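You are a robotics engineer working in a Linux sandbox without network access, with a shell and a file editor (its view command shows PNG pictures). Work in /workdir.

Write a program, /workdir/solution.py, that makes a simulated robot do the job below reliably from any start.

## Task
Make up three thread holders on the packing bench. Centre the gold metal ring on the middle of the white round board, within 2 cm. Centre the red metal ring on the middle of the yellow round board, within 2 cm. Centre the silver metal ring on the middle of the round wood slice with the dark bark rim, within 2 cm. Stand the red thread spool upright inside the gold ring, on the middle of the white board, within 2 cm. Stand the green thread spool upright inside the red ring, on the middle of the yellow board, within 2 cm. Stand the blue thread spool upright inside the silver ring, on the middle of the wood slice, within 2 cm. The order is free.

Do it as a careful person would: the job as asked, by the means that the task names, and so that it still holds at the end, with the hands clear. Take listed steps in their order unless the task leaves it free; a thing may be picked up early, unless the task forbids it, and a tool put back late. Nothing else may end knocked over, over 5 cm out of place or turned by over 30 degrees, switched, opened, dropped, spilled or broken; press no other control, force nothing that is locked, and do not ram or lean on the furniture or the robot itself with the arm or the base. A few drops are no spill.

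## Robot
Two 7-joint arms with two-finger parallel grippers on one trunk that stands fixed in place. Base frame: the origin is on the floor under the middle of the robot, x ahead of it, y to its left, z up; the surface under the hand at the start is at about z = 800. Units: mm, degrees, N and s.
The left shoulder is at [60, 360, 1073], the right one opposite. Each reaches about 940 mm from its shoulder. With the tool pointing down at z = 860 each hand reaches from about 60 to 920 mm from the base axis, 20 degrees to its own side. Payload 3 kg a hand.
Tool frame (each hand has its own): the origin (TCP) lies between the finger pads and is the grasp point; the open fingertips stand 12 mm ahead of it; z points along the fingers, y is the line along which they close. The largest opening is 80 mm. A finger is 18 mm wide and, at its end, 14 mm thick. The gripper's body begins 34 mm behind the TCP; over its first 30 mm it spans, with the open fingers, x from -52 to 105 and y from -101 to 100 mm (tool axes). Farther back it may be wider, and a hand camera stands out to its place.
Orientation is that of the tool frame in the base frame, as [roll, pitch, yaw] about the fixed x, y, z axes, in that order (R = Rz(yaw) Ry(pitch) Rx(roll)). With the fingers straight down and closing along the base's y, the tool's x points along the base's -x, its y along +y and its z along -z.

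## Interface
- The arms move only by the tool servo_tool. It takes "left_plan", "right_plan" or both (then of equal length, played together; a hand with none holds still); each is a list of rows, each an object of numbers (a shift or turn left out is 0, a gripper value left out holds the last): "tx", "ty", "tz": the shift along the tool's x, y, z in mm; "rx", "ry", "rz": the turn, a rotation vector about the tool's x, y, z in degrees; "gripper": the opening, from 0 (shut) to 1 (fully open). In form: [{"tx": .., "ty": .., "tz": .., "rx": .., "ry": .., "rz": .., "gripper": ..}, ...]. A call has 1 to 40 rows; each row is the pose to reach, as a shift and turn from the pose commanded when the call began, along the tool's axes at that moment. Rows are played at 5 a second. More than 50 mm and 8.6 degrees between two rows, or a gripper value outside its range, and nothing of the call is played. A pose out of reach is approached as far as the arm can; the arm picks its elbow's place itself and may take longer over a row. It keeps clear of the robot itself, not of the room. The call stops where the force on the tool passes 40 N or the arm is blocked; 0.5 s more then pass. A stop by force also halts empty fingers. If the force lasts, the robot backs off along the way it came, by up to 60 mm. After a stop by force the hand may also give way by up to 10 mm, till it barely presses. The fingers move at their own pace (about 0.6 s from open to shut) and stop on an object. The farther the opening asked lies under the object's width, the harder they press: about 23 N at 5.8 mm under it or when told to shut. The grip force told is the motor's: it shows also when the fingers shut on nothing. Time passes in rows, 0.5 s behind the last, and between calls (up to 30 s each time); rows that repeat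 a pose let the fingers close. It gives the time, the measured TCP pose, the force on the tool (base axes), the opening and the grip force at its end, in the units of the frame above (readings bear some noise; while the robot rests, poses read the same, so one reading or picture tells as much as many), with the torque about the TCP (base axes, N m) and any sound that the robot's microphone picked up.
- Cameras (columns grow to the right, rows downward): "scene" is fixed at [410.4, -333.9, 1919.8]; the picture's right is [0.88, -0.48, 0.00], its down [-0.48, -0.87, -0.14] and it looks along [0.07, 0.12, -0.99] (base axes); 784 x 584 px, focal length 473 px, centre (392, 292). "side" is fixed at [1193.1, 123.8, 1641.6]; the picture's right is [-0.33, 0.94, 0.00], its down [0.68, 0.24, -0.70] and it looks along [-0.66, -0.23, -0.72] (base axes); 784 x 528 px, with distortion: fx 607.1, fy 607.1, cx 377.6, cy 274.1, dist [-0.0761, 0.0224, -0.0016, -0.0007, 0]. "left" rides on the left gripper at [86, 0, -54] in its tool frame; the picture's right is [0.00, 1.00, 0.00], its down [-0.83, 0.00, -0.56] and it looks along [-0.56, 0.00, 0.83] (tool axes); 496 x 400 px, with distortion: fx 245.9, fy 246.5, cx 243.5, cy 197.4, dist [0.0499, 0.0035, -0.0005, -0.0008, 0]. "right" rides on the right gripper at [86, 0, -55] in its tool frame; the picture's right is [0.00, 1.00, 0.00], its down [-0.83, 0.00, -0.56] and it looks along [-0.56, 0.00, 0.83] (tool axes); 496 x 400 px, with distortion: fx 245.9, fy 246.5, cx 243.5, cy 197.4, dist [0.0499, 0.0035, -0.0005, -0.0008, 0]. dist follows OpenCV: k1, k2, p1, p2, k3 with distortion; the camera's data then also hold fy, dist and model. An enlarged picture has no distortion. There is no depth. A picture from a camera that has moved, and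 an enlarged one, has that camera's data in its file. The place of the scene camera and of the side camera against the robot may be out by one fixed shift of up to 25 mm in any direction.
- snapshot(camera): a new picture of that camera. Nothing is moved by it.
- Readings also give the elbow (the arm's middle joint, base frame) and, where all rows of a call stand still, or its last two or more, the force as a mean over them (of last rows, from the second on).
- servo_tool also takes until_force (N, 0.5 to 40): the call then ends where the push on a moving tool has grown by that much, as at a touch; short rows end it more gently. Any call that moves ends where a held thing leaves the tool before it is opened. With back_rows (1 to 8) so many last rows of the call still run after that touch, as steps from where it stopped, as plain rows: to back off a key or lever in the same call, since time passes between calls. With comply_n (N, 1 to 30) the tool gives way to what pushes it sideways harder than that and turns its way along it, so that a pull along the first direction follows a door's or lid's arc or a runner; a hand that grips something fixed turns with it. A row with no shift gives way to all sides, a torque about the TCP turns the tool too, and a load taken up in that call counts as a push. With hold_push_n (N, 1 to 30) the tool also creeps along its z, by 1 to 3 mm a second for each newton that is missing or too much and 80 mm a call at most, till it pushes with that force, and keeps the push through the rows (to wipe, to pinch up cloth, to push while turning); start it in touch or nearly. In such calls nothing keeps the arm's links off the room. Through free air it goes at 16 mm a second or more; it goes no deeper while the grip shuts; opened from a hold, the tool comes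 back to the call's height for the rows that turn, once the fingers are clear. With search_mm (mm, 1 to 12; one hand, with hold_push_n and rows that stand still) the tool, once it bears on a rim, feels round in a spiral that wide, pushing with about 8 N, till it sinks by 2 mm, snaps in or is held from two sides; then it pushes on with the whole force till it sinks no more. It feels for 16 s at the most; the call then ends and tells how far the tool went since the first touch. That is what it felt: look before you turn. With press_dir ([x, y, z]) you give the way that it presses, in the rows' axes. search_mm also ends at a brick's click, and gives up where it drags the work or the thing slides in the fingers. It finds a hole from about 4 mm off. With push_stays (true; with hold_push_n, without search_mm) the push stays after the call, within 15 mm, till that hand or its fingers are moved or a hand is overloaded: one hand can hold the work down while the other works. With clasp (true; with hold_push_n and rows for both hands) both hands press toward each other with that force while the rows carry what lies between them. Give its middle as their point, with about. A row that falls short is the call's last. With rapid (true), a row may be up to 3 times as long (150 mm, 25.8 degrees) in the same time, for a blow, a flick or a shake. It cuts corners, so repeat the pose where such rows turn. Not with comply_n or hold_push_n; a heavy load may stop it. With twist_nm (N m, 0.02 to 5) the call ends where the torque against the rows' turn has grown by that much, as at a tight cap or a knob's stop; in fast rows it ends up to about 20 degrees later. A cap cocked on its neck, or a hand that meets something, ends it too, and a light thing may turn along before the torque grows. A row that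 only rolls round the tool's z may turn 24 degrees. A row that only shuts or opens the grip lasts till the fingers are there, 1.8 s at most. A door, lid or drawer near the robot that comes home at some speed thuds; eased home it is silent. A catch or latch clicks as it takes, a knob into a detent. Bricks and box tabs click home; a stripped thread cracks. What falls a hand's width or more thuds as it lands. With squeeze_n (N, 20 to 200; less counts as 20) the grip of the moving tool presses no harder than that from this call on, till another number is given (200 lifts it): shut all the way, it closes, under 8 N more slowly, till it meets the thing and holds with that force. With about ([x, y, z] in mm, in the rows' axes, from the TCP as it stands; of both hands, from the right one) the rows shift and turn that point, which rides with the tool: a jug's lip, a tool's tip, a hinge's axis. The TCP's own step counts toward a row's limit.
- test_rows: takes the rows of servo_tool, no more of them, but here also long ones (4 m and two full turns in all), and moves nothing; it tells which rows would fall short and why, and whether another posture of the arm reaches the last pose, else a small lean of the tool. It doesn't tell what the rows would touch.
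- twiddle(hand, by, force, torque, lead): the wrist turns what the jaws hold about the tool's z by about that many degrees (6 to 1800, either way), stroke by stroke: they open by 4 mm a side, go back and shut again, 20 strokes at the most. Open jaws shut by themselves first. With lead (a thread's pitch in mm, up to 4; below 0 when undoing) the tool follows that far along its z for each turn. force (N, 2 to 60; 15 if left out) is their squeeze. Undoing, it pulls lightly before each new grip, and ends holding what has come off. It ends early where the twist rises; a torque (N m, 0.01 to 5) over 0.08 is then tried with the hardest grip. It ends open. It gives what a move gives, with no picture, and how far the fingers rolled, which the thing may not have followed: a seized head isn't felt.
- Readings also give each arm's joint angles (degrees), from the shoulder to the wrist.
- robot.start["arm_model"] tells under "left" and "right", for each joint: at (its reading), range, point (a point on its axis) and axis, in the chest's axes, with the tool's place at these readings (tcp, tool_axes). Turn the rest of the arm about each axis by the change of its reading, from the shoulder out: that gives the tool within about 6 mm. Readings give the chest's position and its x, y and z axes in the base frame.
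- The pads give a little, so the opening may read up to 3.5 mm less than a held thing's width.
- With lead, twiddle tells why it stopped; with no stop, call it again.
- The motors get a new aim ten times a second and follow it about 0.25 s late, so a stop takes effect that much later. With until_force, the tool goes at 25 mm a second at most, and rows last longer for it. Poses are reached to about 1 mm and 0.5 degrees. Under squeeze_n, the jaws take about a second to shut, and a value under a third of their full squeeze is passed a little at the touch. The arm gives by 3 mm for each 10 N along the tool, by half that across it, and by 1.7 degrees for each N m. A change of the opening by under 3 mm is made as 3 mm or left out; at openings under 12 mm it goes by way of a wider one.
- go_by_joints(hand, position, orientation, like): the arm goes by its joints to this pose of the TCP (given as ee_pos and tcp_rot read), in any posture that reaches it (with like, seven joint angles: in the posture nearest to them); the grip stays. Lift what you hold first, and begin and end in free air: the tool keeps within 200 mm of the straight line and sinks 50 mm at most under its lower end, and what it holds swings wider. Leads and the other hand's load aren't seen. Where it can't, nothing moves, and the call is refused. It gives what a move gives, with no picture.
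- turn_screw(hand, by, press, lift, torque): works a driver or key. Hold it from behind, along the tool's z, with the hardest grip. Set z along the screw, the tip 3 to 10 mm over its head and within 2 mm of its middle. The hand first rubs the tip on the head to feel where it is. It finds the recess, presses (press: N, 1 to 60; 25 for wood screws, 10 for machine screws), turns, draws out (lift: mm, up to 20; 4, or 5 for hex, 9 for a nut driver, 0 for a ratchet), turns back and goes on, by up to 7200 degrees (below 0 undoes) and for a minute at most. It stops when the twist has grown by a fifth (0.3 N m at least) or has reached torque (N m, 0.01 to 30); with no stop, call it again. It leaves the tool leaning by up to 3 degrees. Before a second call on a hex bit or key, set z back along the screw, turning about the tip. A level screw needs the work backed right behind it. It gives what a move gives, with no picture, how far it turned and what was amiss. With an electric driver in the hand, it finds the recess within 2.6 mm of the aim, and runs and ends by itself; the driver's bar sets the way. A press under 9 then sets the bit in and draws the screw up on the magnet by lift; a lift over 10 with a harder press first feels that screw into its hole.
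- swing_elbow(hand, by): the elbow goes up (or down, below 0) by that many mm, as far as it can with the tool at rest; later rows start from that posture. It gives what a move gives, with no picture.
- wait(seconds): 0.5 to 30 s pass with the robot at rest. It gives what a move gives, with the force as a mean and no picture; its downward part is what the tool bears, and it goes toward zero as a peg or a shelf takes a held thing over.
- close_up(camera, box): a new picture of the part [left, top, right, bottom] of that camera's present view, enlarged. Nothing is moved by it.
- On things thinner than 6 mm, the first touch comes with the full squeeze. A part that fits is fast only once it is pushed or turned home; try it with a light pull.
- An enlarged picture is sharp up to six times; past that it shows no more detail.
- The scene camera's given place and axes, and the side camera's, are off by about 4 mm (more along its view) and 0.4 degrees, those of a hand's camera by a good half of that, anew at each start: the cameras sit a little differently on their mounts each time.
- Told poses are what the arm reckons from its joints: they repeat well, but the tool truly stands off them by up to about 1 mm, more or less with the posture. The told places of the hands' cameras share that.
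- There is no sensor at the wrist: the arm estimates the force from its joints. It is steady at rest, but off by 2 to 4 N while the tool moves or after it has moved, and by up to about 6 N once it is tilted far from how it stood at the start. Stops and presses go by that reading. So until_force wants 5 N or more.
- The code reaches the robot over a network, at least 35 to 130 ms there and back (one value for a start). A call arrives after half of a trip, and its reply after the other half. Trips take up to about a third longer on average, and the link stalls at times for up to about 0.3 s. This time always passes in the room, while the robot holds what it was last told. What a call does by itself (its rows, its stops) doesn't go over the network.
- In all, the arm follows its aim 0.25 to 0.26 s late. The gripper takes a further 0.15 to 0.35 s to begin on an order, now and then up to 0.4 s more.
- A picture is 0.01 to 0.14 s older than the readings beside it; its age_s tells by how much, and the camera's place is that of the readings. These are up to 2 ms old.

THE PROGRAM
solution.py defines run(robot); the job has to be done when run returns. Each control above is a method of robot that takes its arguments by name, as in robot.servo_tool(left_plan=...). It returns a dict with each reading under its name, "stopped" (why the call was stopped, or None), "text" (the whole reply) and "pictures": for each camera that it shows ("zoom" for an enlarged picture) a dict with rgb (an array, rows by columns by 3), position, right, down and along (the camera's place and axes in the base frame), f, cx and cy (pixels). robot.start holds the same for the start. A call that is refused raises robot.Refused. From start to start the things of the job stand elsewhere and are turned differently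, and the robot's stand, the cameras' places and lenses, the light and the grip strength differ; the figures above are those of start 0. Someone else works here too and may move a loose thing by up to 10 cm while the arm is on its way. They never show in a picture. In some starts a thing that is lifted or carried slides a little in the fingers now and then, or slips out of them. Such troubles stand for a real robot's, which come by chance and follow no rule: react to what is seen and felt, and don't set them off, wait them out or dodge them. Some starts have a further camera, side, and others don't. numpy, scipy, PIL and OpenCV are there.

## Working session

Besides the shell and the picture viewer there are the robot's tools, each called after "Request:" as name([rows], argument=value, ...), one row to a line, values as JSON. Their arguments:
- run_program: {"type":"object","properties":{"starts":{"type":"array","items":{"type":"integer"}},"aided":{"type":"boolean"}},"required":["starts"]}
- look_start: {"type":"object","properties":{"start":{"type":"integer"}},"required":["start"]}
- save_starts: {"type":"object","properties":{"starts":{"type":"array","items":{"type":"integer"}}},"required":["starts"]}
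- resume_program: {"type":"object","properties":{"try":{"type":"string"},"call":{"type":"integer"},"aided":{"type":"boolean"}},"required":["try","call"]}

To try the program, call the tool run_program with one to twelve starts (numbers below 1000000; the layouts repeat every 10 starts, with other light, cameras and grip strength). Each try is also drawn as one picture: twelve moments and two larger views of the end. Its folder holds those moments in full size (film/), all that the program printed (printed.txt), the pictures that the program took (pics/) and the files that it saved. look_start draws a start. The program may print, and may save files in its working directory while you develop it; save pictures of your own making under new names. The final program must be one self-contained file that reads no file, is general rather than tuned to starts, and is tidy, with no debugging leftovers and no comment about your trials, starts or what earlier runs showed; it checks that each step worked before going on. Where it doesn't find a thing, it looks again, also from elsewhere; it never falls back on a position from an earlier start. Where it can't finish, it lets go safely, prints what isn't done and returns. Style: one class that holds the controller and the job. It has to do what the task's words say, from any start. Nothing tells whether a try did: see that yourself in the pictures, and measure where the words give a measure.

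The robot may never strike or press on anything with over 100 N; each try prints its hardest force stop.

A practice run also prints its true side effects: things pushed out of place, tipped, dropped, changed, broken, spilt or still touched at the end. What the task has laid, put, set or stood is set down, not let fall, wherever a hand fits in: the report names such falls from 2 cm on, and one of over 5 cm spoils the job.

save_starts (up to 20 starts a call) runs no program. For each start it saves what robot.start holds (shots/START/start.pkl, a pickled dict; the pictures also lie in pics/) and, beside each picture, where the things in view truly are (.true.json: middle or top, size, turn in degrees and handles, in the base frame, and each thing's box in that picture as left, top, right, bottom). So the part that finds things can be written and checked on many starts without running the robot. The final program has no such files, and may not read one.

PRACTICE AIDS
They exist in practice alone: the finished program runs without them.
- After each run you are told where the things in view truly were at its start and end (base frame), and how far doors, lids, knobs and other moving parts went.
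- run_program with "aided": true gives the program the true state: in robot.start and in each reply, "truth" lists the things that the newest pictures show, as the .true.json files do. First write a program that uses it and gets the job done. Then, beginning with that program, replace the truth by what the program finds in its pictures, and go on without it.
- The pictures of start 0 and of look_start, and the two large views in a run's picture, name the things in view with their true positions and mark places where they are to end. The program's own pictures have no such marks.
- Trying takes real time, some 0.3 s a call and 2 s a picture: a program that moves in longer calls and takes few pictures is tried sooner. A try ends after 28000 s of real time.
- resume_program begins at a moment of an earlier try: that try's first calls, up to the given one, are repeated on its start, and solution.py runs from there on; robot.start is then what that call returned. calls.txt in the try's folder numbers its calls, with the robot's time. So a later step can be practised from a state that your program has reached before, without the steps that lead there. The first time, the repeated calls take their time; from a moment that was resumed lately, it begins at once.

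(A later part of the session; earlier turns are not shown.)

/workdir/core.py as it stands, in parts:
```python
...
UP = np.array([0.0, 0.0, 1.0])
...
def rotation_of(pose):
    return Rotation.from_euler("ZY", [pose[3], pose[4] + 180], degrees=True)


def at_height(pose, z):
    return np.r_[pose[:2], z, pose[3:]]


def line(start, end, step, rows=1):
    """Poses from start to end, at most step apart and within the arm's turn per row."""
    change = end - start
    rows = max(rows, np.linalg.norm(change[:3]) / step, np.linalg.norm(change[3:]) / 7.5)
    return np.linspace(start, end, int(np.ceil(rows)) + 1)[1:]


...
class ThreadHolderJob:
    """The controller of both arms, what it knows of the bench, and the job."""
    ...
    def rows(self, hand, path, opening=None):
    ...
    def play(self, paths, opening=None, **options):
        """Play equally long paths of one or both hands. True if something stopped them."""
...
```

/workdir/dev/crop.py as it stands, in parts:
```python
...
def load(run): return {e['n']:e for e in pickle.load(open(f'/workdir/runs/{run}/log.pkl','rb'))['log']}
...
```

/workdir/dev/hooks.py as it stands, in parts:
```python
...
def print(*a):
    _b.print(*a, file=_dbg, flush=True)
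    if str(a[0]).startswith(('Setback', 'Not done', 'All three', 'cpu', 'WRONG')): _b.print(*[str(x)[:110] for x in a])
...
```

```bash
cd /workdir && sed -n 420,760p core.py
```

```text
    def follow(self, paths, opening=None):
        """Play paths through free air and check that the hands arrive."""
        if self.play(paths, opening):
            raise Setback(self.reading["stopped"])
        for hand, path in paths.items():
            if np.linalg.norm(self.pose(hand)[:3] - path[-1][:3]) > 8:
                raise Setback(f"the {hand} hand fell short of its aim")

    def move(self, hand, pose, step=45.0, opening=None):
        self.follow({hand: line(self.pose(hand), pose, step)}, opening)

    def move_both(self, poses):
        for hand in poses:
            self.rise(hand)
        rows = max(len(line(self.pose(hand), pose, 45)) for hand, pose in poses.items())
        self.follow({hand: line(self.pose(hand), pose, 45, rows) for hand, pose in poses.items()}, 80)

    def rise(self, hand):
        pose = self.pose(hand)
        if pose[2] < TRAVEL_Z - 5:
            self.move(hand, at_height(pose, TRAVEL_Z), 25)

    def travel(self, hand, pose, opening=None):
        """Take an empty hand to a pose high over the bench, with the other hand out of its way."""
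        other = "right" if hand == "left" else "left"
        if apart(self.pose(other), PARKED[other]) > 20:
            self.rise(other)
            self.move(other, PARKED[other])
        if apart(self.pose(hand), pose) > 10 or np.abs(self.pose(hand) - pose)[3:].max() > 5:
            self.rise(hand)
        self.move(hand, pose, opening=opening)

    def lower(self, hand, pose, step):
        """Go to a pose by feel. True if the hand met something: it stops twice at the same spot."""
        stop = None
        for _ in range(4):
            if not self.play({hand: line(self.pose(hand), pose, step)}, until_force=TOUCH_N):
                return False
            here = self.pose(hand)
            if here[2] < pose[2] + 1 or (stop is not None and stop[2] - here[2] < 1.5):
                break
            stop, step = here, min(step, 1.5)
        return True

    def set_opening(self, hand, opening):
        self.play({hand: [self.pose(hand)] * 3}, opening)

    def can_reach(self, hand, path):
        reply = self.robot.test_rows(**{f"{hand}_plan": self.rows(hand, path)})
        return "fall short" not in reply["text"]

    def check_grip(self, paths):
        """Notice a thing that has left the fingers. It went down two rows before the hand came to rest."""
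        held = self.held
        if held and (self.opening(held.hand) < held.width - 6 or "left the tool" in str(self.reading["stopped"])):
            place, path = self.held_place(), np.array(paths[held.hand])[:, :3]
            row = np.linalg.norm(path - self.pose(held.hand)[:3], axis=1).argmin()
            self.let_go(place._replace(centre=place.centre + path[max(row - 2, 0)] - path[row]))
            raise Setback(f"the {held.name} slipped out of the fingers")

    def let_go(self, place):
        """Note that the held thing is now on its own at this place."""
        name, self.held = self.held.name, None
        self.places[name] = self.last_known[name] = place._replace(axis=UP) if place.axis[2] > 0.85 else place

    # Seeing

    def photograph(self, hand):
        """A view from a hand's camera, with the fingers masked out."""
        picture = self.robot.snapshot(camera=hand)["pictures"][hand]
        position, rotation = self.measured(hand)
        view = make_view(picture, -rotation.apply(self.camera_errors.get(hand, np.zeros(3))))
        fingers = np.zeros(view.seen.shape, np.uint8)
        for side in (1, -1):
            for part in finger_points(self.opening(hand), side):
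                paint(fingers, to_pixels(view, position + rotation.apply(part)), 1)
        view.seen[cv2.dilate(fingers, np.ones((9, 9), np.uint8)) > 0] = 0
        return view

    def resting(self, name, point, axis):
        """The centre of a thing that is over this point, with its lowest part on the bench or a board."""
        shape = THINGS[name]
        lowest = point[:2] + (shape.radius * heading(yaw_of(axis))[:2] if shape.kind == "ring" and axis[2] < 0.99 else 0)
        tops = [THINGS[board].height for board, place in self.places.items()
                if THINGS[board].kind == "board" != shape.kind and apart(place.centre, lowest) < THINGS[board].radius]
        return np.r_[point[:2], BENCH_Z + max(tops, default=0) + rest_height(shape, axis)]

    def refine(self, name, view, guess, reach=10):
        """The best fit in one view near a guess, resting on the bench or on a board."""
        shape = THINGS[name]

        def settled(fit, axis):
            z = self.resting(name, fit.centre, axis)[2]
            return match(view, shape, to_level(view, to_pixels(view, fit.centre), z), axis, 4)

        found = match(view, shape, self.resting(name, guess.centre, guess.axis), guess.axis, reach)
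        if found is None or found.score < 0.2:
            return found
        found = settled(found, found.axis)
        for step in () if is_upright(guess) else (12, 12, 6, 3):
            if found:
                yaw, tilt = yaw_of(found.axis), np.degrees(np.arccos(found.axis[2]))
                turns = ((step, 0), (-step, 0), (0, step), (0, -step))
                found = best_of([found] + [settled(found, direction(yaw + a, tilt + b)) for a, b in turns])
        return found

    def weigh(self, name, views, guess):
        """A guess as all views together bear it out; a look-alike of another height fails in some."""
        fits = [fit for fit in (self.refine(name, view, guess) for view in views) if fit]
        if not fits:
            return None
        scores = np.array([fit.score for fit in fits])
        centre = np.average([fit.centre for fit in fits], axis=0, weights=scores ** 4 + 1e-9)
        return Place(centre, best_of(fits).axis, scores.mean() * (1 if len(fits) >= min(2, len(views)) else 0.85))

    def scan(self, name, view, axes, within):
        """The few likeliest places of a thing in one view, within so far of where it last was."""
        shape, last = THINGS[name], self.last_known.get(name)
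        present = cv2.blur(view.maps[shape.colour] * view.seen, (61, 61))
        fits = []
        for row, column in np.argwhere(present[20::40, 20::40] > 0.01) * 40 + 20:
            centres = [to_level(view, (column, row), BENCH_Z + rest_height(shape, axis)) for axis in axes]
            if (self.from_edge[cell_of(centres[0])] > -20 and self.stretch(centres[0]) < REACH + 40
                    and (last is None or apart(centres[0], last.centre) < within)):
                fits.append(best_of(match(view, shape, *guess, 24, 0.4) for guess in zip(centres, axes)))
        chosen = []
        for fit in sorted(filter(None, fits), key=lambda fit: -fit.score):
            if fit.score > 0.25 and len(chosen) < 3 and all(apart(fit.centre, c.centre) > 25 for c in chosen):
                chosen.append(self.refine(name, view, fit) or fit)
        return chosen

    def find(self, name, views, within=np.inf):
        """Where the views show a thing: at its last place, else level anywhere, else tipped."""
        shape, last = THINGS[name], self.last_known.get(name)

        def merit(place):
            near_last = last is not None and apart(place.centre, last.centre) < 60
            return place.score + 0.12 * near_last + 0.05 * is_upright(place)

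        fits = [last and self.weigh(name, views, last)]
        for axes in ([UP],) if shape.kind == "board" else ([UP], tipped_axes(shape)):
            if not any(fit and fit.score > SURE for fit in fits):
                fits += [self.weigh(name, views, guess)
                         for view in views for guess in self.scan(name, view, axes, within)]
        found = max(filter(None, fits), key=merit, default=None)
        if found and merit(found) > LIKELY + 0.05 and self.stretch(found.centre) < REACH + 40:
            return found
        return None

    def note(self, name, place, views=()):
        """Keep a thing's place, and mask it out of the views.

        A spool's ends look alike. Its axis is made to point to the top end, which is taken to have
        fallen away from where the spool last stood.
        """
        for view in views if THINGS[name].kind != "board" else ():
            paint(view.seen, to_pixels(view, outline(name, place, 1)), 0)
        last = self.last_known.get(name)
        if is_upright(place):
            place = place._replace(axis=UP)
        elif THINGS[name].kind == "spool" and last:
            topward = place.centre - last.centre if is_upright(last) else last.axis
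            if topward[:2] @ place.axis[:2] < 0:
                place = place._replace(axis=-place.axis)
        self.places[name] = self.last_known[name] = place

    def chart(self, views):
        """Lower the chart of other things wherever the views show bare bench or a known thing."""
        for view in views:
            self.clutter = np.minimum(self.clutter, highest_possible(view))
        self.clutter[self.from_edge < 10] = BENCH_Z
        for name, place in self.places.items():
            self.clutter[footprint(outline(name, place, 8))] = BENCH_Z

    def survey(self):
        """Look the whole bench over, from further stations if a thing of the job does not show."""
        needed = set(BOARD_OF) | set(BOARD_OF.values())
        views = []
        for x, yaw, stations in SURVEYS:
            for left_y, right_y in stations:
                self.move_both({"left": np.array([x, left_y, SURVEY_Z, yaw, 0]),
                                "right": np.array([x, right_y, SURVEY_Z, -yaw, 0])})
                views += [self.photograph("left"), self.photograph("right")]
            self.clutter = np.min([highest_possible(view) for view in views], axis=0)
            self.from_edge = GRID[..., 0] - near_edge(self.clutter)
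            for name in THINGS:
                found = self.find(name, views)
                if found:
                    self.note(name, found, views)
                else:
                    self.places.pop(name, None)
            self.chart([])
            if needed <= set(self.places):
                return

    def look(self, hand, *wanted):
        """Take a picture: find the wanted things afresh, and other things too if they are near or have moved."""
        view = self.photograph(hand)
        missing = []
        for name in filter(self.places.get, THINGS):
            last = self.places[name]
            found = self.find(name, [view], 200) if name in wanted or self.refine(name, view, last) else None
            if name not in wanted and not (found and found.score > SURE and (
                    apart(found.centre, last.centre) > 10 or apart(found.centre, self.pose(hand)) < 150)):
                found = last
            if found:
                self.note(name, found, [view])
            else:
                missing.append(name)
        self.chart([view])
        if missing:
            raise Setback(f"the {missing[0]} is not where it was")

    def calibrate(self, hand):
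        """Learn how far the hand's camera is off its told place, by looking at one thing from four poses."""
        name = min(self.places, key=lambda thing: apart(self.places[thing].centre, SHOULDERS[hand])
                   + 300 * (THINGS[thing].kind != "ring"))
        place, shots, error = self.places[name], [], np.zeros(3)
        for aside, yaw in ((0, -45), (-75, 0), (75, 0), (0, 45)):
            self.travel(hand, np.array([place.centre[0], place.centre[1] + aside, TRAVEL_Z, yaw, 0]), 80)
            shots.append((self.photograph(hand), self.measured(hand)[1].as_matrix()))
        for _ in range(3):
            equations, sightings = [], []
            for view, axes in shots:
                found = self.refine(name, view, place, 24)
                if found is None or found.score < 0.3:
                    raise Setback(f"the {name} is not where it was")
                ray = found.centre - view.position
                equations.append(np.c_[np.eye(2), ((np.eye(3) - np.outer(ray, UP) / ray[2]) @ axes)[:2]])
                sightings.append(found.centre[:2])
            solution, misfit = np.linalg.lstsq(np.vstack(equations), np.hstack(sightings), rcond=None)[:2]
            error += solution[2:]
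            for view, axes in shots:
                view.position = view.position - axes @ solution[2:]
        if misfit[0] > 30 or np.linalg.norm(error) > 22:
            raise Setback(f"the {name} moved between two looks")
        self.camera_errors[hand] = error

    def held_place(self):
        position, rotation = self.measured(self.held.hand)
        return Place(position + rotation.apply(self.held.offset), rotation.apply(self.held.axis), 1.0)

    def measure_held(self, view):
        """Measure how far the held thing has sunk and swung between the pads, and mask it out of the view."""
        held, shape = self.held, THINGS[self.held.name]
        position, rotation = self.measured(held.hand)
        place = self.held_place()
        swings = Rotation.from_rotvec(np.outer([0, -10, 10, -20, 20], rotation.apply([0, 1, 0])), degrees=True)
        fits = [match(view, shape, place.centre - sunk * UP, axis, 6)
                for sunk in range(-3, 19, 3) for axis in swings.apply(place.axis)]
        found = best_of(fit._replace(score=fit.score - 0.3 * np.linalg.norm(fit.axis - place.axis))
                        for fit in fits if fit)
        if found and found.score > LIKELY:
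            held.offset = rotation.inv().apply(found.centre - position) * [1, 0, 1]
            held.axis = rotation.inv().apply(found.axis)
        paint(view.seen, to_pixels(view, outline(held.name, self.held_place(), 2)), 0)

    # Planning

    def stretch(self, *points):
        """How far the best placed arm has to reach for all of these points."""
        return min(max(apart(point, shoulder) for point in points) for shoulder in SHOULDERS.values())

    def hand_for(self, *points):
        return min(SHOULDERS, key=lambda hand: max(apart(point, SHOULDERS[hand]) for point in points))

    def tops(self, names):
        """A chart with only these things on it."""
        heights = np.full_like(self.clutter, BENCH_Z)
        for name in names:
            points = outline(name, self.places[name])
            heights = np.maximum(heights, footprint(points) * np.float32(points[:, 2].max()))
        return heights

    def heights(self, without=None):
        """The chart with everything on it but one thing."""
        return np.maximum(self.clutter, self.tops(set(self.places) - {without}))

    def ways_to_take(self, name):
        """For an upright hand: the yaw, the width between the pads, and the TCP's range over the centre."""
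        shape, place = THINGS[name], self.places[name]
        if is_upright(place):
            above = GRIP_ABOVE_CENTRE[shape.kind]
            return [(yaw, 2 * shape.radius, above, above + 4) for yaw in range(-90, 91, 10)]
        ways = [(turn, 2 * shape.radius, 1, 10) for turn in (0, 180)]
        if shape.kind == "spool" and abs(place.axis[2]) < 0.25:
            ways += [(turn, shape.height, 6, 19) for turn in (90, 270)]
        ways = [(wrapped(yaw_of(place.axis) + turn), *rest) for turn, *rest in ways]
        return [way for way in ways if abs(way[0]) <= MOST_YAW]

    def plan_grasp(self, name, destination=None):
        """The way to take a thing that leaves the hand the most room, here and where it goes."""
        centre = self.places[name].centre
        known = widen(self.tops(set(self.places) - {name}), 5)
        charts = [(widen(self.heights(name), margin), weight) for margin, weight in ((5, 1.0), (15, 0.1))]
        choices = []
        for yaw, width, low, high in self.ways_to_take(name):
            points = hand_points(opening_for(width))
            pose = np.r_[centre + low * UP, yaw, 0]
            pose[2] += np.clip(overlaps(known, points, pose).max() + 2, 0, high - low)
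            poses = [pose] if destination is None else [pose, pose + np.r_[destination - centre, 0, 0]]
            crowding = sum(weight * np.clip(overlaps(chart, points, each) + 1, 0, 25).sum()
                           for chart, weight in charts for each in poses)
            choices.append((crowding + 0.1 * abs(yaw) + width, Grasp(pose, width, centre[2] + high)))
        return min(choices, key=lambda choice: choice[0])[1]

    def blockers(self, name, grasp):
        """The rings and spools that the hand would come down on."""
        points = hand_points(opening_for(grasp.width))
        return [other for other in self.places if other != name and THINGS[other].kind != "board"
                and overlaps(self.tops([other]), points, grasp.pose).max() > 1]

    def free_spots(self, name, near, hands):
        """Points on the bare bench that the hands reach, the roomy and near ones first."""
        room = CELL * ndimage.distance_transform_edt((self.heights(name) < BENCH_Z + 3) & (self.from_edge > 10))
        usable = room > THINGS[name].radius + 15
        for hand in hands:
            usable &= apart(GRID, SHOULDERS[hand]) < REACH - 15
        usable[1::2], usable[:, 1::2] = False, False
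        if not usable.any():
            raise Setback(f"there is no free spot for the {name}")
        cost = apart(GRID, near) - 4 * np.minimum(room, THINGS[name].radius + 45)
        return GRID[usable][np.argsort(cost[usable])]

    def goal(self, name):
        """Where a thing's centre belongs: on its board's middle, and for a spool also mid in its ring."""
        centre = self.places[BOARD_OF[name]].centre
        if name in RING_OF:
            centre = 0.25 * centre + 0.75 * self.places[RING_OF[name]].centre
        return self.resting(name, centre, UP)

    def in_place(self, name):
        involved = [name, BOARD_OF[name]] + ([RING_OF[name]] if name in RING_OF else [])
        if not all(thing in self.places for thing in involved):
            return False
        place = self.places[name]
        return is_upright(place) and all(apart(place.centre, self.places[thing].centre) < TOLERANCE
                                         for thing in involved)

    def has_fallen(self, name):
        return THINGS[name].kind == "spool" and not is_upright(self.places[name])
```

```bash
cd /workdir && sed -n 760,1060p core.py
```

```text
        return THINGS[name].kind == "spool" and not is_upright(self.places[name])

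    def things_at(self, points, *ignored):
        """The rings and spools of the job that stand within the outline of these points."""
        area = footprint(points)
        return [name for name in BOARD_OF if name in self.places and name not in ignored
                and (area & footprint(outline(name, self.places[name]))).any()]

    # Handling

    def pick(self, hand, name, plan):
        """Take a thing by the Grasp that plan() gives, looking at it afresh at each stage of the way down."""
        pose, width, _ = plan()
        opening = opening_for(width)
        self.travel(hand, np.r_[pose[:2], TRAVEL_Z, pose[3], 0], opening)
        self.confirm(hand, name, 25)
        pose, width, highest = grasp = plan()
        opening = opening_for(width)
        ready = pose[2] + max(overlaps(widen(self.heights(), 10), hand_points(opening), pose).max() + 12, 40)
        if abs(pose[3] - self.pose(hand)[3]) > 15 or pose[4]:
            self.move(hand, at_height(pose, max(ready, TRAVEL_Z)))
        self.move(hand, at_height(pose, ready), 25, opening)
        if not pose[4]:
            pose[:2] += self.confirm(hand, name, 8)
            self.move(hand, at_height(pose, ready))
        if self.blockers(name, grasp):
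            raise Setback(f"something stands too near the {name}")
        if self.lower(hand, pose, 5):
            if self.pose(hand)[2] > highest:
                raise Setback(f"the hand met something on its way down to the {name}")
            self.move(hand, at_height(pose, self.pose(hand)[2] + 1.5))
        place = self.places[name]
        if is_upright(place):
            found = match(self.photograph(hand), THINGS[name], place.centre, place.axis, 24)
            if found is None or found.score < 0.35:
                raise Setback(f"the {name} is not between the fingers")
        self.set_opening(hand, 0)
        if abs(self.opening(hand) - width) > 6:
            self.set_opening(hand, opening)
            raise Setback(f"the fingers did not get the {name}")
        position, rotation = self.measured(hand)
        self.held = SimpleNamespace(name=name, hand=hand, width=self.opening(hand),
                                    axis=rotation.inv().apply(place.axis),
                                    offset=rotation.inv().apply(place.centre - position) * [1, 0, 1])
        del self.places[name]

    def confirm(self, hand, name, allowed):
        """Look at a thing and tell how far it is off its last place, which may not be much."""
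        before = self.places[name]
        self.look(hand, name)
        now = self.places[name]
        if apart(before.centre, now.centre) > allowed or abs(before.axis @ now.axis) < 0.9:
            raise Setback(f"the {name} has moved")
        return (now.centre - before.centre)[:2]

    def load_points(self):
        """The hand with the held thing, in the tool frame."""
        held, shape = self.held, THINGS[self.held.name]
        half = shape.height / 2
        return np.vstack([hand_points(held.width)] + [cylinder(held.offset, held.axis, r, -half, half)
                                                      for r in np.linspace(0, shape.radius, 5)])

    def pose_to_put(self, centre, yaw, pitch):
        """The hand's pose that has the held thing's centre at this point."""
        return np.r_[centre - rotation_of([0, 0, 0, yaw, pitch]).apply(self.held.offset), yaw, pitch]

    def carry(self, end):
        """Take the held thing to over a pose: low, and around other things, so that a drop does little harm."""
        hand, shape = self.held.hand, THINGS[self.held.name]
        start, heights = self.pose(hand), self.heights()
        costs = 1 + 8 * ramp(self.from_edge, 70, 20) + 50 * (apart(GRID, SHOULDERS[hand]) > REACH)
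        for margin, weight in ((30, 0.15), (12, 0.3)):
            costs = costs + weight * (widen(heights, shape.radius + margin) - BENCH_Z)
        route = cheapest_route(costs, start, end)
        along = np.r_[0, np.cumsum(apart(route[1:], route[:-1]))]
        marks = np.linspace(0, along[-1], len(line(start, end, np.inf, along[-1] / 14)) + 1)
        path = np.linspace(start, end, len(marks))
        path[:, :2] = np.transpose([np.interp(marks, along, route[:, k]) for k in (0, 1)])
        heights, points = widen(heights, 8), self.load_points()
        levels = np.array([pose[2] + overlaps(heights, points, pose).max() + CLEARANCE for pose in path])
        levels = ndimage.maximum_filter1d(levels, 3)
        path[:, 2] = [np.max(levels - 0.5 * np.abs(marks - mark)) for mark in marks]
        self.follow({hand: np.vstack([line(start, path[0], 10), path[1:]])})

    def aim(self, name):
        """With the thing held over its board, look where the board and the ring now are."""
        hand = self.held.hand
        targets = ([RING_OF[name]] if name in RING_OF else []) + [BOARD_OF[name]]
        for z in (None, TRAVEL_Z):
            if z:
                self.move(hand, at_height(self.pose(hand), z), 15)
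            view = self.photograph(hand)
            self.measure_held(view)
            for target in targets:
                last = self.places[target]
                found = match(view, THINGS[target], last.centre, last.axis, 30, 0.25)
                found = found and match(view, THINGS[target], found.centre, last.axis, 6, 0.25)
                if not (found and found.score > LIKELY):
                    found = z and self.find(target, [view], within=200)
                if not found:
                    break
                self.note(target, found, [view])
            else:
                return
        raise Setback(f"the place for the {name} is not where it was")

    def put(self, point):
        """Set the held thing down by feel with its centre over this point, and let go."""
        held, shape = self.held, THINGS[self.held.name]
        hand, place = held.hand, self.held_place()
        over = self.pose_to_put(np.r_[point[:2], place.centre[2]], *self.pose(hand)[3:])
        self.move(hand, over, 10)
        rest = self.resting(held.name, point, place.axis)
        down = at_height(over, over[2] + rest[2] - place.centre[2])
        self.lower(hand, at_height(down, down[2] - 8), 2.5)
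        if self.pose(hand)[2] > down[2] + 10:
            self.move(hand, over, 10)
            raise Setback(f"the {held.name} met something on its way down")
        self.release()

    def release(self):
        """Open the fingers and lift them off."""
        held = self.held
        self.let_go(self.held_place())
        self.set_opening(held.hand, opening_for(held.width))
        self.withdraw(held.hand)

    def withdraw(self, hand):
        """Take the fingers back along their own length and up, and turn the hand upright."""
        pose = self.pose(hand)
        if abs(pose[4]) > 10:
            back = rotation_of(pose).apply([0, 0, -35]) + 10 * UP
            self.move(hand, pose + np.r_[back, 0, 0], 10)
        self.rise(hand)
        if abs(pose[4]) > 2:
            self.move(hand, np.r_[pose[:2], max(pose[2], TRAVEL_Z), pose[3], 0])

    def move_to_goal(self, name):
        hand = self.hand_for(self.places[name].centre, self.goal(name))
        self.pick(hand, name, lambda: self.plan_grasp(name, self.goal(name)))
        for _ in range(3):
            goal = self.goal(name)
            self.carry(self.pose_to_put(goal, self.pose(hand)[3], 0))
            self.aim(name)
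            if name in RING_OF and not self.in_place(RING_OF[name]):
                raise Setback(f"the {RING_OF[name]} is no longer in place")
            if apart(goal, self.goal(name)) < 12:
                self.put(self.goal(name))
                self.look(hand, name, BOARD_OF[name])
                return
        raise Setback(f"the {BOARD_OF[name]} does not stay put")

    def shift(self, name, spot, turn=0.0):
        """Move a thing to a spot on the bench, turned by so much about the vertical."""
        hand = self.hand_for(self.places[name].centre)
        grasp = self.plan_grasp(name)
        self.pick(hand, name, lambda: self.plan_grasp(name))
        self.carry(self.pose_to_put(np.r_[spot, BENCH_Z], grasp.pose[3] + turn, 0))
        self.put(spot)
        self.look(hand, name)

    def move_aside(self, name, near, *hands):
        """Put a thing down on a free spot near a point, where the given hands reach it too."""
        self.shift(name, self.free_spots(name, near, {self.hand_for(self.places[name].centre), *hands})[0])

    def leaning_grasp(self, name, place, pitch):
        """The Grasp that takes a lying spool near its top end, with the wrist leaning over that end."""
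        pose = np.r_[place.centre + 10 * place.axis + 3 * UP, yaw_of(place.axis * np.sign(pitch)), pitch]
        return Grasp(pose, 2 * THINGS[name].radius, pose[2] + 5)

    def plan_stand(self, name, place, spots, heights):
        """For a spool lying so: the hand's pitch at the grasp and its pose with the spool standing, or None."""
        hand, points = self.hand_for(place.centre), hand_points(opening_for(2 * THINGS[name].radius))
        for pitch, swung in SWINGS:
            grasp = self.leaning_grasp(name, place, pitch).pose
            if abs(grasp[3]) > MOST_YAW or overlaps(heights, points, grasp).max() > 0:
                continue
            stands = (np.r_[spot, BENCH_Z + THINGS[name].height / 2 + 10, grasp[3], swung] for spot in spots)
            for stand in [stand for stand in stands if overlaps(heights, points, stand).max() < -2][:60:20]:
                if self.can_reach(hand, [at_height(grasp, TRAVEL_Z), grasp, at_height(stand, stand[2] + 40), stand]):
                    return pitch, stand
        return None

    def stand_up(self, name):
        """Stand a fallen spool on its foot: take it with a leaning hand and swing that a quarter turn."""
        hand = self.hand_for(self.places[name].centre)
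        self.travel(hand, np.r_[self.places[name].centre[:2], TRAVEL_Z, 0, 0])
        self.confirm(hand, name, 25)
        place = self.places[name]
        spots = [spot for spot in self.free_spots(name, place.centre, [hand]) if apart(spot, place.centre) < 90]
        plan = abs(place.axis[2]) < 0.2 and self.plan_stand(name, place, spots, widen(self.heights(name), 5))
        if not plan:
            self.lay_in_the_open(name)
            return
        pitch, stand = plan
        self.pick(hand, name, lambda: self.leaning_grasp(name, self.places[name], pitch))
        self.carry(np.r_[stand[:4], pitch])
        self.carry(stand)
        self.put(stand)
        self.look(hand, name)

    def lay_in_the_open(self, name):
        """Lay a fallen spool where, and pointing so that, a leaning hand has room to stand it up."""
        place, grasp = self.places[name], self.plan_grasp(name)
        for blocker in filter(BOARD_OF.get, self.blockers(name, grasp)):
            self.move_aside(blocker, place.centre)
            return
        heights = widen(self.heights(name), 15)
        spots = self.free_spots(name, place.centre, [self.hand_for(place.centre)])
        for spot, turn in product(spots[::5], (0, 30, -30, 60, -60, 90, -90)):
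            axis = heading(yaw_of(place.axis) + turn)
            laid = Place(self.resting(name, spot, axis), axis, 1.0)
            if abs(grasp.pose[3] + turn) <= MOST_YAW and self.plan_stand(name, laid, [spot], heights):
                self.shift(name, spot, turn)
                return
        raise Setback(f"there is no room to stand the {name} up")

    def advance(self, name):
        """Bring a thing one step nearer to its place."""
        place, goal = self.places[name], self.goal(name)
        if self.has_fallen(name):
            self.stand_up(name)
            return
        in_the_way = self.things_at(outline(name, Place(goal, UP, 1), 5), name, RING_OF.get(name))
        in_the_way += filter(BOARD_OF.get, self.blockers(name, self.plan_grasp(name, goal)))
        if in_the_way:
            self.move_aside(in_the_way[0], self.places[in_the_way[0]].centre)
        elif self.stretch(place.centre, goal) > REACH:
            self.move_aside(name, (place.centre + goal) / 2, self.hand_for(goal))
        else:
            self.move_to_goal(name)

    def recover(self):
        """Set down what is held, on a free spot if the hand gets there, and lift both hands clear."""
        held = self.held
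        if held:
            with suppress(Setback, self.robot.Refused):
                spot = self.free_spots(held.name, self.held_place().centre, [held.hand])[0]
                self.carry(self.pose_to_put(np.r_[spot, BENCH_Z], *self.pose(held.hand)[3:]))
        if self.held:
            self.lower(held.hand, at_height(self.pose(held.hand), BENCH_Z), 2.5)
            self.release()
        for hand in SHOULDERS:
            self.withdraw(hand)

    # The job

    def next_thing(self, tries):
        """A thing that is out of place and can be worked on: rings first, the troublesome ones last."""
        ready = [name for name, board in BOARD_OF.items()
                 if name in self.places and board in self.places and tries[name] < TRIES
                 and not self.in_place(name) and (name not in RING_OF or self.in_place(RING_OF[name]))]
        return min(ready, key=lambda name: (tries[name] // 4, self.has_fallen(name)), default=None)

    def inspect(self):
        """Take a close look at each board and at what is on it."""
        for board in filter(self.places.get, dict.fromkeys(BOARD_OF.values())):
            centre = self.places[board].centre
            hand = self.hand_for(centre)
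            self.travel(hand, np.r_[centre[:2], TRAVEL_Z, 0, 0], 80)
            self.look(hand, board, *[name for name in BOARD_OF if BOARD_OF[name] == board and self.in_place(name)])

    def work(self):
        tries = Counter()
        inspected, setback = False, True
        while tries["setbacks"] < SETBACKS:
            name = self.next_thing(tries)
            try:
                if setback:
                    self.recover()
                    self.survey()
                    for hand in SHOULDERS:
                        if hand not in self.camera_errors:
                            self.calibrate(hand)
                    inspected = setback = False
                elif name:
                    tries[name] += 1
                    inspected = False
                    self.advance(name)
                elif not inspected:
                    self.inspect()
                    inspected = True
                else:
                    return
            except (Setback, self.robot.Refused) as trouble:
                print(f"Setback: {trouble}")
                tries["setbacks"] += 1
                setback = True

    def run(self):
        self.work()
        with suppress(Setback, self.robot.Refused):
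            self.recover()
            self.move_both(PARKED)
        undone = [name for name in BOARD_OF if not self.in_place(name)]
        print(f"Not done: {', '.join(undone)}" if undone else "All three thread holders are made up.")


def run(robot):
    ThreadHolderJob(robot).run()
```

```bash
cd /workdir && grep -n "STAND_UP" runs/012_start41/dbg.txt; awk '/STAND_UP/{f=1} f' runs/012_start41/dbg.txt | head -60 | cut -c1-260; cat dev/hooks.py; cat dev/drop.py
```

```text
282:STAND_UP red spool
STAND_UP red spool
  #196 t=273.7 r[10] [ 449.4 -520.  1081.3] w80.0 Fz-0.2  
  #197 t=277.5 l[12] [680.6  15.4 924. ] w80.0 Fz-0.5  
    look #198 red spool [684.7  13.4 814.8] s0.85 axis [-0.22  0.97  0.  ]
  #199 test every row is in reach
  #200 t=281.5 l[14] [682.9  23.2 924.6] w49.9 Fz0.8  
    look #201 red spool [685.2  14.3 814.8] s0.88 axis [-0.22  0.97  0.  ]
  #202 t=284.6 l[7] [682.7  23.1 924.4] w49.9 Fz-3.2  
  #203 t=285.8 l[3] [683.2  23.8 858.1] w49.9 Fz-0.9  
  #204 t=288.2 l[9] [682.5  23.9 817.6] w49.9 Fz-0.4  
  #205 t=289.9 l[3] [682.4  23.6 817.8] w28.9 Fz-2.6  
  #206 t=293.1 l[13] [600.8  -9.5 862.3] w28.9 Fz-2.0  
      TRUE thread spool [686.0, 14.0, 814.0] -> [602.0, -20.0, 860.0] tilt 90 in-hand [5.3 1.2 9.3]
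  #207 t=296.5 l[13] [599.4 -10.6 857.3] w28.9 Fz5.1  
      TRUE thread spool [602.0, -20.0, 860.0] -> [599.0, -10.0, 848.0] tilt 1 in-hand [5.7 0.3 7.4]
  #208 t=297.3 l[1] [600.8 -12.2 856.3] w28.9 Fz3.3  
  #209 t=300.7 l[14] [601.1 -12.9 830.4] w28.9 Fz1.9 stopped in row 14 (left hand): the force on the tool changed by as much as  
      TRUE thread spool [599.0, -10.0, 848.0] -> [600.0, -13.0, 821.0] tilt 1 in-hand [6.2 1.1 7.1]
  #210 t=302.0 l[6] [600.9 -13.  830.4] w28.9 Fz1.2 stopped in row 4 (left hand): the force on the tool changed by as much as w 
  #211 t=303.6 l[3] [600.8 -13.  830.4] w48.8 Fz1.0  
  #212 t=304.9 l[5] [602.6 -26.6 851.1] w48.8 Fz0.5  
Setback: the left hand fell short of its aim
RECOVER
  #213 t=305.7 l[5] [602.2 -28.7 855.6] w48.8 Fz1.7  
Setback: the left hand fell short of its aim
RECOVER
  #214 t=306.5 l[5] [602.1 -31.6 859.6] w48.8 Fz1.6  
Setback: the left hand fell short of its aim
RECOVER
  #215 t=307.3 l[5] [600.7 -33.4 862.4] w48.8 Fz2.7  
Setback: the left hand fell short of its aim
RECOVER
  #216 t=308.1 l[5] [601.6 -34.6 866.4] w48.8 Fz3.3  
Setback: the left hand fell short of its aim
RECOVER
  #217 t=308.9 l[5] [600.2 -36.9 868.5] w48.8 Fz1.1  
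Setback: the left hand fell short of its aim
RECOVER
  #218 t=309.7 l[5] [599.5 -38.8 871.5] w48.8 Fz2.2  
Setback: the left hand fell short of its aim
RECOVER
  #219 t=310.4 l[5] [598.8 -39.9 873.5] w48.8 Fz2.3  
Setback: the left hand fell short of its aim
RECOVER
  #220 t=311.2 l[5] [598.6 -41.4 876. ] w48.8 Fz3.1  
Setback: the left hand fell short of its aim
RECOVER
  #221 t=312.0 l[5] [597.1 -43.  878.3] w48.8 Fz2.6  
Setback: the left hand fell short of its aim
RECOVER
  #222 t=312.8 l[5] [596.7 -43.8 880.4] w48.8 Fz1.8  
Setback: the left hand fell short of its aim
RECOVER
  #223 t=313.6 l[5] [596.4 -45.7 882.1] w48.8 Fz2.8  
Setback: the left hand fell short of its aim
RECOVER
  #224 t=314.4 l[5] [595.4 -47.1 884.5] w48.8 Fz1.6  
Setback: the left hand fell short of its aim
RECOVER
  #225 t=315.1 l[5] [594.9 -48.2 886.5] w48.8 Fz0.9  


# ---- development wrapper (not part of the final program) ----
import pickle as _pickle, time as _time
np.set_printoptions(suppress=True)
import builtins as _b
_dbg = open('dbg.txt', 'w')
def print(*a):
    _b.print(*a, file=_dbg, flush=True)
    if str(a[0]).startswith(('Setback', 'Not done', 'All three', 'cpu', 'WRONG')): _b.print(*[str(x)[:110] for x in a])
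class _Spy:
    def __init__(self, robot):
        self._r = robot; self.start = robot.start; self.Refused = robot.Refused; self.job = None
        self.n = 0; self.T = []; self.log = []; self._truth(robot.start, 'start')
    def _truth(self, rep, what):
        ts = [t for t in rep.get('truth') or [] if t['name'] in ('wire coil', 'thread spool', 'round board', 'wood slice')]
        held = self.job and self.job.held
        fresh = [t for t in ts if not any(o['name'] == t['name'] and np.linalg.norm(np.subtract(o['centre'], t['centre'])) < 2.5 and abs(o['tilt'] - t['tilt']) < 3 for o in self.T)]
        for t in fresh:
            same = [o for o in self.T if o['name'] == t['name'] and not any(u['name'] == o['name'] and np.linalg.norm(np.subtract(o['centre'], u['centre'])) < 2.5 and abs(o['tilt'] - u['tilt']) < 3 for u in ts)]
            o = min(same, key=lambda o: np.linalg.norm(np.subtract(o['centre'], t['centre'])), default=None)
            full = sum(u['name'] == t['name'] for u in self.T) >= {'wire coil': 3, 'thread spool': 4, 'round board': 2, 'wood slice': 1}[t['name']]
            if o is not None and full:
                self.T.remove(o); rel = ''
                if held and held.hand + '_ee_pos' in rep:
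                    R = Rotation.from_euler('xyz', rep[held.hand + '_tcp_rot'], degrees=True)
                    rel = R.inv().apply(np.subtract(t['centre'], rep[held.hand + '_ee_pos']))
                    rel = ' in-hand %s' % rel.round(1) if np.linalg.norm(rel) < 45 else ' FAR'
                print('      TRUE%s %s %s -> %s tilt %s%s' % ('' if held else ' MOVED', t['name'], o['centre'], t['centre'], t['tilt'], rel))
            self.T.append(t)
    def __getattr__(self, k):
        f = getattr(self._r, k)
        def call(**kw):
            fake = k == 'servo_tool' and 'DROP' in globals() and DROP(self.job, kw)
            rep = f(**kw); self.n += 1
            if fake: rep['stopped'] = 'TEST: the held thing left the tool'
            if k == 'servo_tool':
                hs = [h for h in ('left', 'right') if h + '_plan' in kw]
                print('  #%d t=%.1f' % (self.n, rep['t']), *['%s[%d] %s w%.1f Fz%.1f' % (h[0], len(kw[h + '_plan']), np.round(rep[h + '_ee_pos'], 1), rep[h + '_grip_width'], rep[h + '_ft_force'][2]) for h in hs], (rep['stopped'] or '')[:75], rep.get('sound', ''))
            if k == 'test_rows': print('  #%d test' % self.n, rep['text'][:150])
            if k == 'snapshot':
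                j = self.job
                self.log.append(dict(n=self.n, hand=kw['camera'], pic=rep['pictures'][kw['camera']], truth=rep.get('truth'),
                    reading={a: b for a, b in j.reading.items() if a not in ('pictures', 'truth', 'text', 'arm_model')},
                    places={a: tuple(b) for a, b in j.places.items()}, held=j.held and dict(vars(j.held)), err=dict(j.camera_errors)))
            if k != 'test_rows': self._truth(rep, k)
            return rep
        return call
def _wrap(name, after=None):
    f = getattr(ThreadHolderJob, name)
    def g(self, *a, **k):
        if not after: print(name.upper(), *[np.round(x, 1) if isinstance(x, np.ndarray) else x for x in a if not callable(x)])
        r = f(self, *a, **k)
        if after: print('   ', name, after(self, a, r))
        if name in ('look', 'survey', 'aim') and self.robot.T:
            for n_, p in self.places.items():
                kind = {'spool': 'thread spool', 'ring': 'wire coil', 'board': 'round board', 'slice': 'wood slice'}[n_.split()[1]]
                d = min([np.linalg.norm(p.centre - t['centre']) for t in self.robot.T if t['name'] == kind], default=0)
                if d > 14 and (name == 'survey' or n_ in a): print('WRONG #%d %s %s by %.0f' % (self.robot.n, name, n_, d))
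        return r
    setattr(ThreadHolderJob, name, g)
def _pl(p): return '%s s%.2f%s' % (p.centre.round(1), p.score, '' if is_upright(p) else ' axis %s' % p.axis.round(2))
for _n in ('advance', 'recover', 'stand_up', 'move_aside', 'lay_in_the_open', 'shift'): _wrap(_n)
_wrap('survey', lambda s, a, r: '\n      '.join(['edge %s' % (GRID[0, ::90, 0] - s.from_edge[0, ::90])] + [k + ' ' + _pl(p) for k, p in s.places.items()]))
_wrap('look', lambda s, a, r: '#%d ' % s.robot.n + ', '.join(k + ' ' + _pl(s.places[k]) for k in a[1:]))
_wrap('aim', lambda s, a, r: '#%d ' % s.robot.n + ', '.join(k + ' ' + _pl(s.places[k]) for k in (BOARD_OF[a[0]], RING_OF.get(a[0])) if k))
_wrap('calibrate', lambda s, a, r: s.camera_errors[a[0]].round(1))
_wrap('plan_grasp', lambda s, a, r: (r.pose.round(0), r.width))
_wrap('measure_held', lambda s, a, r: (s.held.offset.round(1), s.held.axis.round(2)))
def run(robot):
    spy = _Spy(robot); job = ThreadHolderJob(spy); spy.job = job
    t0 = _time.time()
    try:
        HOOK(job) if 'HOOK' in globals() else job.run()
    finally:
        print('cpu %.0f real %.0f' % (_time.process_time(), _time.time() - t0))
        _pickle.dump(dict(log=spy.log, clutter=job.clutter, T=spy.T), open('log.pkl', 'wb'))

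_rng = np.random.default_rng(int(_time.time() * 1e6) % 2**32)
_dropped = Counter()
def DROP(job, kw):
    held = job.held
    if not held or 'until_force' in kw or _dropped[held.name] >= 1 or held.axis[2] > -0.9: return False
    if held.name not in RING_OF and not RINGS: return False
    rows = kw.get(held.hand + '_plan')
    if not rows or len(rows) < 7: return False
    p, R = job.measured(held.hand)
    path = np.array([p + R.apply([r['tx'], r['ty'], r['tz']]) for r in rows])
    d = apart(path, job.places[BOARD_OF[held.name]].centre)
    if d[-1] > 20: return False
    want = _rng.uniform(*((12, 80) if held.name in RING_OF else (30, 95)))
    k = int(np.abs(d - want).argmin())
    rows += [dict(rows[-1]) for _ in range(3)]
    del rows[min(k + 3, 40):]
    for r in rows[max(k - 1, 0):]: r['gripper'] = min(1.0, (held.width + 14) / 80)
    _dropped[held.name] += 1
    print('DROP', held.name, 'at %.0f from the middle' % d[k], path[k].round())
    return True
RINGS = False
```

```bash
cd /workdir && ls runs/012_start41; sed -n 200,222p runs/012_start41/calls.txt | cut -c1-400; tail -30 runs/012_start41/dbg.txt | cut -c1-200; python3 - <<'E'
import pickle
s=pickle.load(open('shots/0/start.pkl','rb'))
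for j in s['arm_model']['left']['joints'] if 'joints' in s['arm_model']['left'] else [s['arm_model']['left']]: print(j)
print(s['arm_model']['right'])
E
```

```text
calls.txt
dbg.txt
film
film.png
log.pkl
pics
printed.txt
solution.py
200 281.5 s servo_tool
201 281.6 s snapshot
202 284.6 s servo_tool
203 285.8 s servo_tool
204 288.2 s servo_tool
205 289.9 s servo_tool
206 293.1 s servo_tool
207 296.5 s servo_tool
208 297.3 s servo_tool
209 300.7 s servo_tool
210 302.0 s servo_tool
211 303.6 s servo_tool
212 304.9 s servo_tool
213 305.7 s servo_tool
214 306.5 s servo_tool
215 307.3 s servo_tool
216 308.1 s servo_tool
217 308.9 s servo_tool
218 309.7 s servo_tool
219 310.4 s servo_tool
220 311.2 s servo_tool
221 312.0 s servo_tool
222 312.8 s servo_tool
  #228 t=317.5 l[5] [592.3 -53.3 892.7] w48.8 Fz2.1  
Setback: the left hand fell short of its aim
RECOVER
  #229 t=318.3 l[5] [591.2 -54.3 894.7] w48.8 Fz1.0  
Setback: the left hand fell short of its aim
RECOVER
  #230 t=319.1 l[5] [590.8 -56.1 897. ] w48.8 Fz0.7  
Setback: the left hand fell short of its aim
RECOVER
  #231 t=319.9 l[5] [588.6 -58.1 898.3] w48.8 Fz1.0  
Setback: the left hand fell short of its aim
RECOVER
  #232 t=320.6 l[5] [588.4 -58.8 900.8] w48.8 Fz2.1  
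Setback: the left hand fell short of its aim
RECOVER
  #233 t=321.4 l[5] [588.6 -59.7 903.4] w48.8 Fz2.1  
Setback: the left hand fell short of its aim
RECOVER
  #234 t=322.2 l[5] [587.2 -61.4 905.4] w48.8 Fz3.4  
Setback: the left hand fell short of its aim
RECOVER
  #235 t=323.0 l[5] [586.6 -63.5 908.5] w48.8 Fz1.3  
Setback: the left hand fell short of its aim
RECOVER
  #236 t=323.8 l[5] [586.7 -63.4 909.2] w48.8 Fz1.2  
Setback: the left hand fell short of its aim
RECOVER
  #237 t=324.6 l[5] [586.2 -63.5 910.2] w48.8 Fz1.3  
Not done: red spool, blue spool
cpu 34 real 545
{'at': [5.76, 5.46, 2.11, 118.56, -0.24, 56.06, 8.04], 'range': [[-164.0, 164.0], [-99.0, 99.0], [-164.0, 164.0], [6.0, 174.0], [-164.0, 164.0], [-33.0, 179.0], [-209.0, 119.0]], 'point': [[60.0, 360.0, 0.0], [60.0, 360.0, 0.0], [89.9, 357.0, 314.6], [171.3, 345.7, 306.7], [532.2, 295.3, 160.3], [532.2, 295.3, 160.3], [619.2, 283.1, 53.2]], 'axis': [[0.0, 0.0, -1.0], [0.1004, 0.9949, 0.0], [-0.0947, 0.0096, -0.9955], [0.1368, 0.9906, -0.0035], [-0.8208, 0.1154, 0.5594], [0.1392, 0.9903, 0.0], [0.0012, -0.0002, 1.0]], 'slides': [False, False, False, False, False, False, False], 'tcp': [619.1, 283.1, -46.8], 'tool_axes': [[-1.0, -0.0007, 0.0012], [-0.0007, 1.0, 0.0002], [-0.0012, 0.0002, -1.0]]}
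{'at': [6.78, -16.21, 7.58, 141.87, 2.61, 54.22, 12.52], 'range': [[-164.0, 164.0], [-99.0, 99.0], [-164.0, 164.0], [6.0, 174.0], [-164.0, 164.0], [-33.0, 179.0], [-209.0, 119.0]], 'point': [[60.0, -360.0, 0.0], [60.0, -360.0, 0.0], [-27.6, -370.4, 303.4], [49.1, -350.3, 326.3], [399.5, -268.6, 168.7], [399.5, -268.6, 168.7], [485.4, -249.5, 61.7]], 'axis': [[0.0, 0.0, 1.0], [-0.118, 0.993, 0.0], [-0.2772, -0.0329, 0.9603], [-0.2427, 0.9694, -0.0368], [0.7921, 0.1761, -0.5845], [-0.2169, 0.9762, 0.0002], [0.0002, 0.0002, -1.0]], 'slides': [False, False, False, False, False, False, False], 'tcp': [485.4, -249.5, -38.3], 'tool_axes': [[-1.0, -0.0001, -0.0002], [-0.0001, 1.0, 0.0002], [0.0002, 0.0002, -1.0]]}
```

```bash
cd /workdir && cp core.py core_b012.py && cat core.py > solution.py && cat >> solution.py <<'E'

def run(robot):
    np.set_printoptions(suppress=True, precision=1)
    job = ThreadHolderJob(robot)
    print(job.pose('left'), job.reading['left_joint angles'] if 'left_joint angles' in job.reading else list(job.reading), job.reading['left_elbow'])
    pose = job.pose('left')
    back = rotation_of(pose).apply([0, 0, -35]) + 10 * UP
    for name, path in dict(back=line(pose, pose + np.r_[back, 0, 0], 10), up=line(pose, at_height(pose, 925), 25), upturn=line(pose, np.r_[pose[:2], 925, pose[3], 0], 25), upturn2=line(pose, np.r_[pose[:2], 1000, 0, 0], 25)).items():
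        print(name, robot.test_rows(left_plan=job.rows('left', path))['text'])
    job.play({'left': line(pose, pose + np.r_[back, 0, 0], 10)})
    print(job.reading['text'])
    print(job.pose('left'))
    job.play({'left': line(job.pose('left'), at_height(job.pose('left'), 925), 25)})
    print(job.reading['text'])
    print(job.pose('left'))
    try:
        r = robot.go_by_joints(hand='left', position=[560, 100, 1000], orientation=[180, 0, 180], like=[5.8, 5.5, 2.1, 118.6, -0.2, 56.1, 8.0])
        print(r['text'])
    except robot.Refused as e:
        print('refused', e)
E
```

```text
(no output)
```

Request:
resume_program(try="012_start41", call=211, aided=true)

```text
start 41: the program ran to its end; ended at 310 s after 7 calls; force stops 0; side effects: thread spool tipped; thread spool was dropped, not set down; picture: runs/013_start41/film.png
truly, at the start (base frame, mm): wire coil middle [676.0, -191.0, 808.0], turned 0.0 degrees; round board middle [695.0, -70.0, 804.0], turned -5.0 degrees; wire coil middle [646.0, 252.0, 808.0], turned -57.0 degrees; round board middle [618.0, 110.0, 804.0], turned -31.0 degrees; wire coil middle [711.0, -568.0, 808.0], turned -68.0 degrees; wood slice middle [570.0, -299.0, 806.0], turned -18.0 degrees; thread spool middle [746.0, 121.0, 821.0], turned 126.0 degrees; thread spool middle [574.0, 357.0, 821.0], turned 19.0 degrees; thread spool middle [700.0, -351.0, 821.0], turned -72.0 degrees; leather tag middle [820.0, 165.0, 802.0], turned -90.0 degrees; leather tag middle [820.0, 100.0, 802.0], turned -90.0 degrees; thread spool middle [690.0, 390.0, 821.0], turned 90.0 degrees; badge front middle [810.0, 290.0, 803.0], turned 90.0 degrees; rubber stamp middle [810.0, -235.0, 835.0], turned -90.0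 degrees; ink pad middle [810.0, -340.0, 807.0], turned 90.0 degrees; badge back middle [810.0, 360.0, 803.0], turned 90.0 degrees
truly, at the end (base frame, mm): wire coil middle [698.0, -78.0, 816.0], turned 0.0 degrees; round board middle [699.0, -79.0, 804.0], turned -3.0 degrees; wire coil middle [616.0, 108.0, 816.0], turned -56.0 degrees; round board middle [618.0, 110.0, 804.0], turned -31.0 degrees; wire coil middle [570.0, -298.0, 820.0], turned -67.0 degrees; wood slice middle [570.0, -299.0, 806.0], turned -18.0 degrees; thread spool middle [600.0, -13.0, 821.0], turned 115.0 degrees; thread spool middle [615.0, 109.0, 829.0], turned 19.0 degrees; thread spool middle [617.0, -371.0, 814.0], turned 27.0 degrees; leather tag middle [820.0, 100.0, 802.0], turned -90.0 degrees; leather tag middle [820.0, 165.0, 802.0], turned -90.0 degrees; thread spool middle [690.0, 390.0, 821.0], turned 90.0 degrees; badge front middle [810.0, 290.0, 803.0], turned 90.0 degrees; flat kit box middle [840.0, -90.0, 815.0], turned -90.0 degrees; badge back middle [810.0, 360.0, 803.0], turned 90.0 degrees
f the arm reaches the last pose)
up every row is in reach
upturn every row is in reach
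upturn2 every row is in reach
t: 305.2
left_ee_pos: [602.3, -26.3, 850.9]
left_tcp_rot: [180.0, 42.0, -77.0]
left_ft_force: [-0.8, 2.9, 2.7]
left_torque: [-0.23, -0.25, -0.14]
left_grip_width: 48.8
left_grip_force: 0.1
left_joint angles: [71.3, 98.8, -100.9, 47.3, 68.0, 116.0, 119.0]
left_elbow: [237.0, 88.0, 1040.1]
left hand out of reach, approached as far as the arm can: row 4 (row 4: joint 2, 7 at its end (1 is at the shoulder); short by 10.0 mm and 0.0 degrees)
right_ee_pos: [449.5, -519.8, 1081.2]
right_tcp_rot: [-179.8, -0.1, 180.0]
right_ft_force: [-0.8, 0.6, -0.1]
right_torque: [-0.15, 0.01, -0.16]
right_grip_width: 80.0
right_grip_force: 0.0
right_joint angles: [-7.9, -23.1, -13.3, 140.5, -6.1, 62.2, -17.3]
right_elbow: [7.8, -372.0, 1395.0]
left joints allow a turn about the tool's z of: [330.0, 0.0]
chest position: [0.0, 0.1, 1073.1]
chest axes: [[1.0, 0.0, 0.0], [0.0, 1.0, 0.0], [0.0, 0.0, 1.0]]
[602.3 -26.3 850.9 103.  -42. ]
t: 306.6
left_ee_pos: [602.7, -26.4, 925.4]
left_tcp_rot: [179.9, 42.0, -77.0]
left_ft_force: [-0.8, 1.2, 1.6]
left_torque: [-0.17, -0.22, -0.15]
left_grip_width: 48.8
left_grip_force: 0.1
left_joint angles: [71.4, 90.0, -96.2, 46.6, 57.6, 118.0, 117.2]
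left_elbow: [237.9, 87.1, 1081.9]
right_ee_pos: [449.6, -519.8, 1081.1]
right_tcp_rot: [-179.8, -0.1, 180.0]
right_ft_force: [-0.5, 0.1, -0.3]
right_torque: [-0.11, -0.02, -0.2]
right_grip_width: 80.0
right_grip_force: 0.0
right_joint angles: [-7.9, -23.1, -13.3, 140.5, -6.1, 62.2, -17.3]
right_elbow: [7.8, -372.0, 1395.0]
left joints allow a turn about the tool's z of: [340.0, 0.0]
chest position: [0.1, 0.1, 1073.1]
chest axes: [[1.0, 0.0, -0.0001], [0.0, 1.0, 0.0], [0.0001, 0.0, 1.0]]
[602.7 -26.4 925.4 103.1 -42. ]
t: 310.2
left_ee_pos: [560.0, 99.7, 999.8]
left_tcp_rot: [179.8, 0.0, -180.0]
left_ft_force: [-0.8, 0.5, 0.5]
left_torque: [0.13, -0.11, -0.07]
left_grip_width: 48.8
left_grip_force: 0.0
left_joint angles: [25.5, 7.2, 2.1, 120.4, -0.5, 52.5, 27.9]
left_elbow: [167.9, 304.8, 1376.0]
right_ee_pos: [449.5, -519.6, 1081.2]
right_tcp_rot: [-179.8, -0.1, 180.0]
right_ft_force: [-1.7, -0.2, -0.1]
right_torque: [-0.05, -0.08, -0.2]
right_grip_width: 80.0
right_grip_force: 0.2
right_joint angles: [-7.9, -23.1, -13.3, 140.5, -6.1, 62.2, -17.3]
right_elbow: [7.8, -372.0, 1395.0]
chest position: [0.0, 0.2, 1073.1]
chest axes: [[1.0, 0.0001, 0.0], [-0.0001, 1.0, 0.0], [0.0, 0.0, 1.0]]
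```

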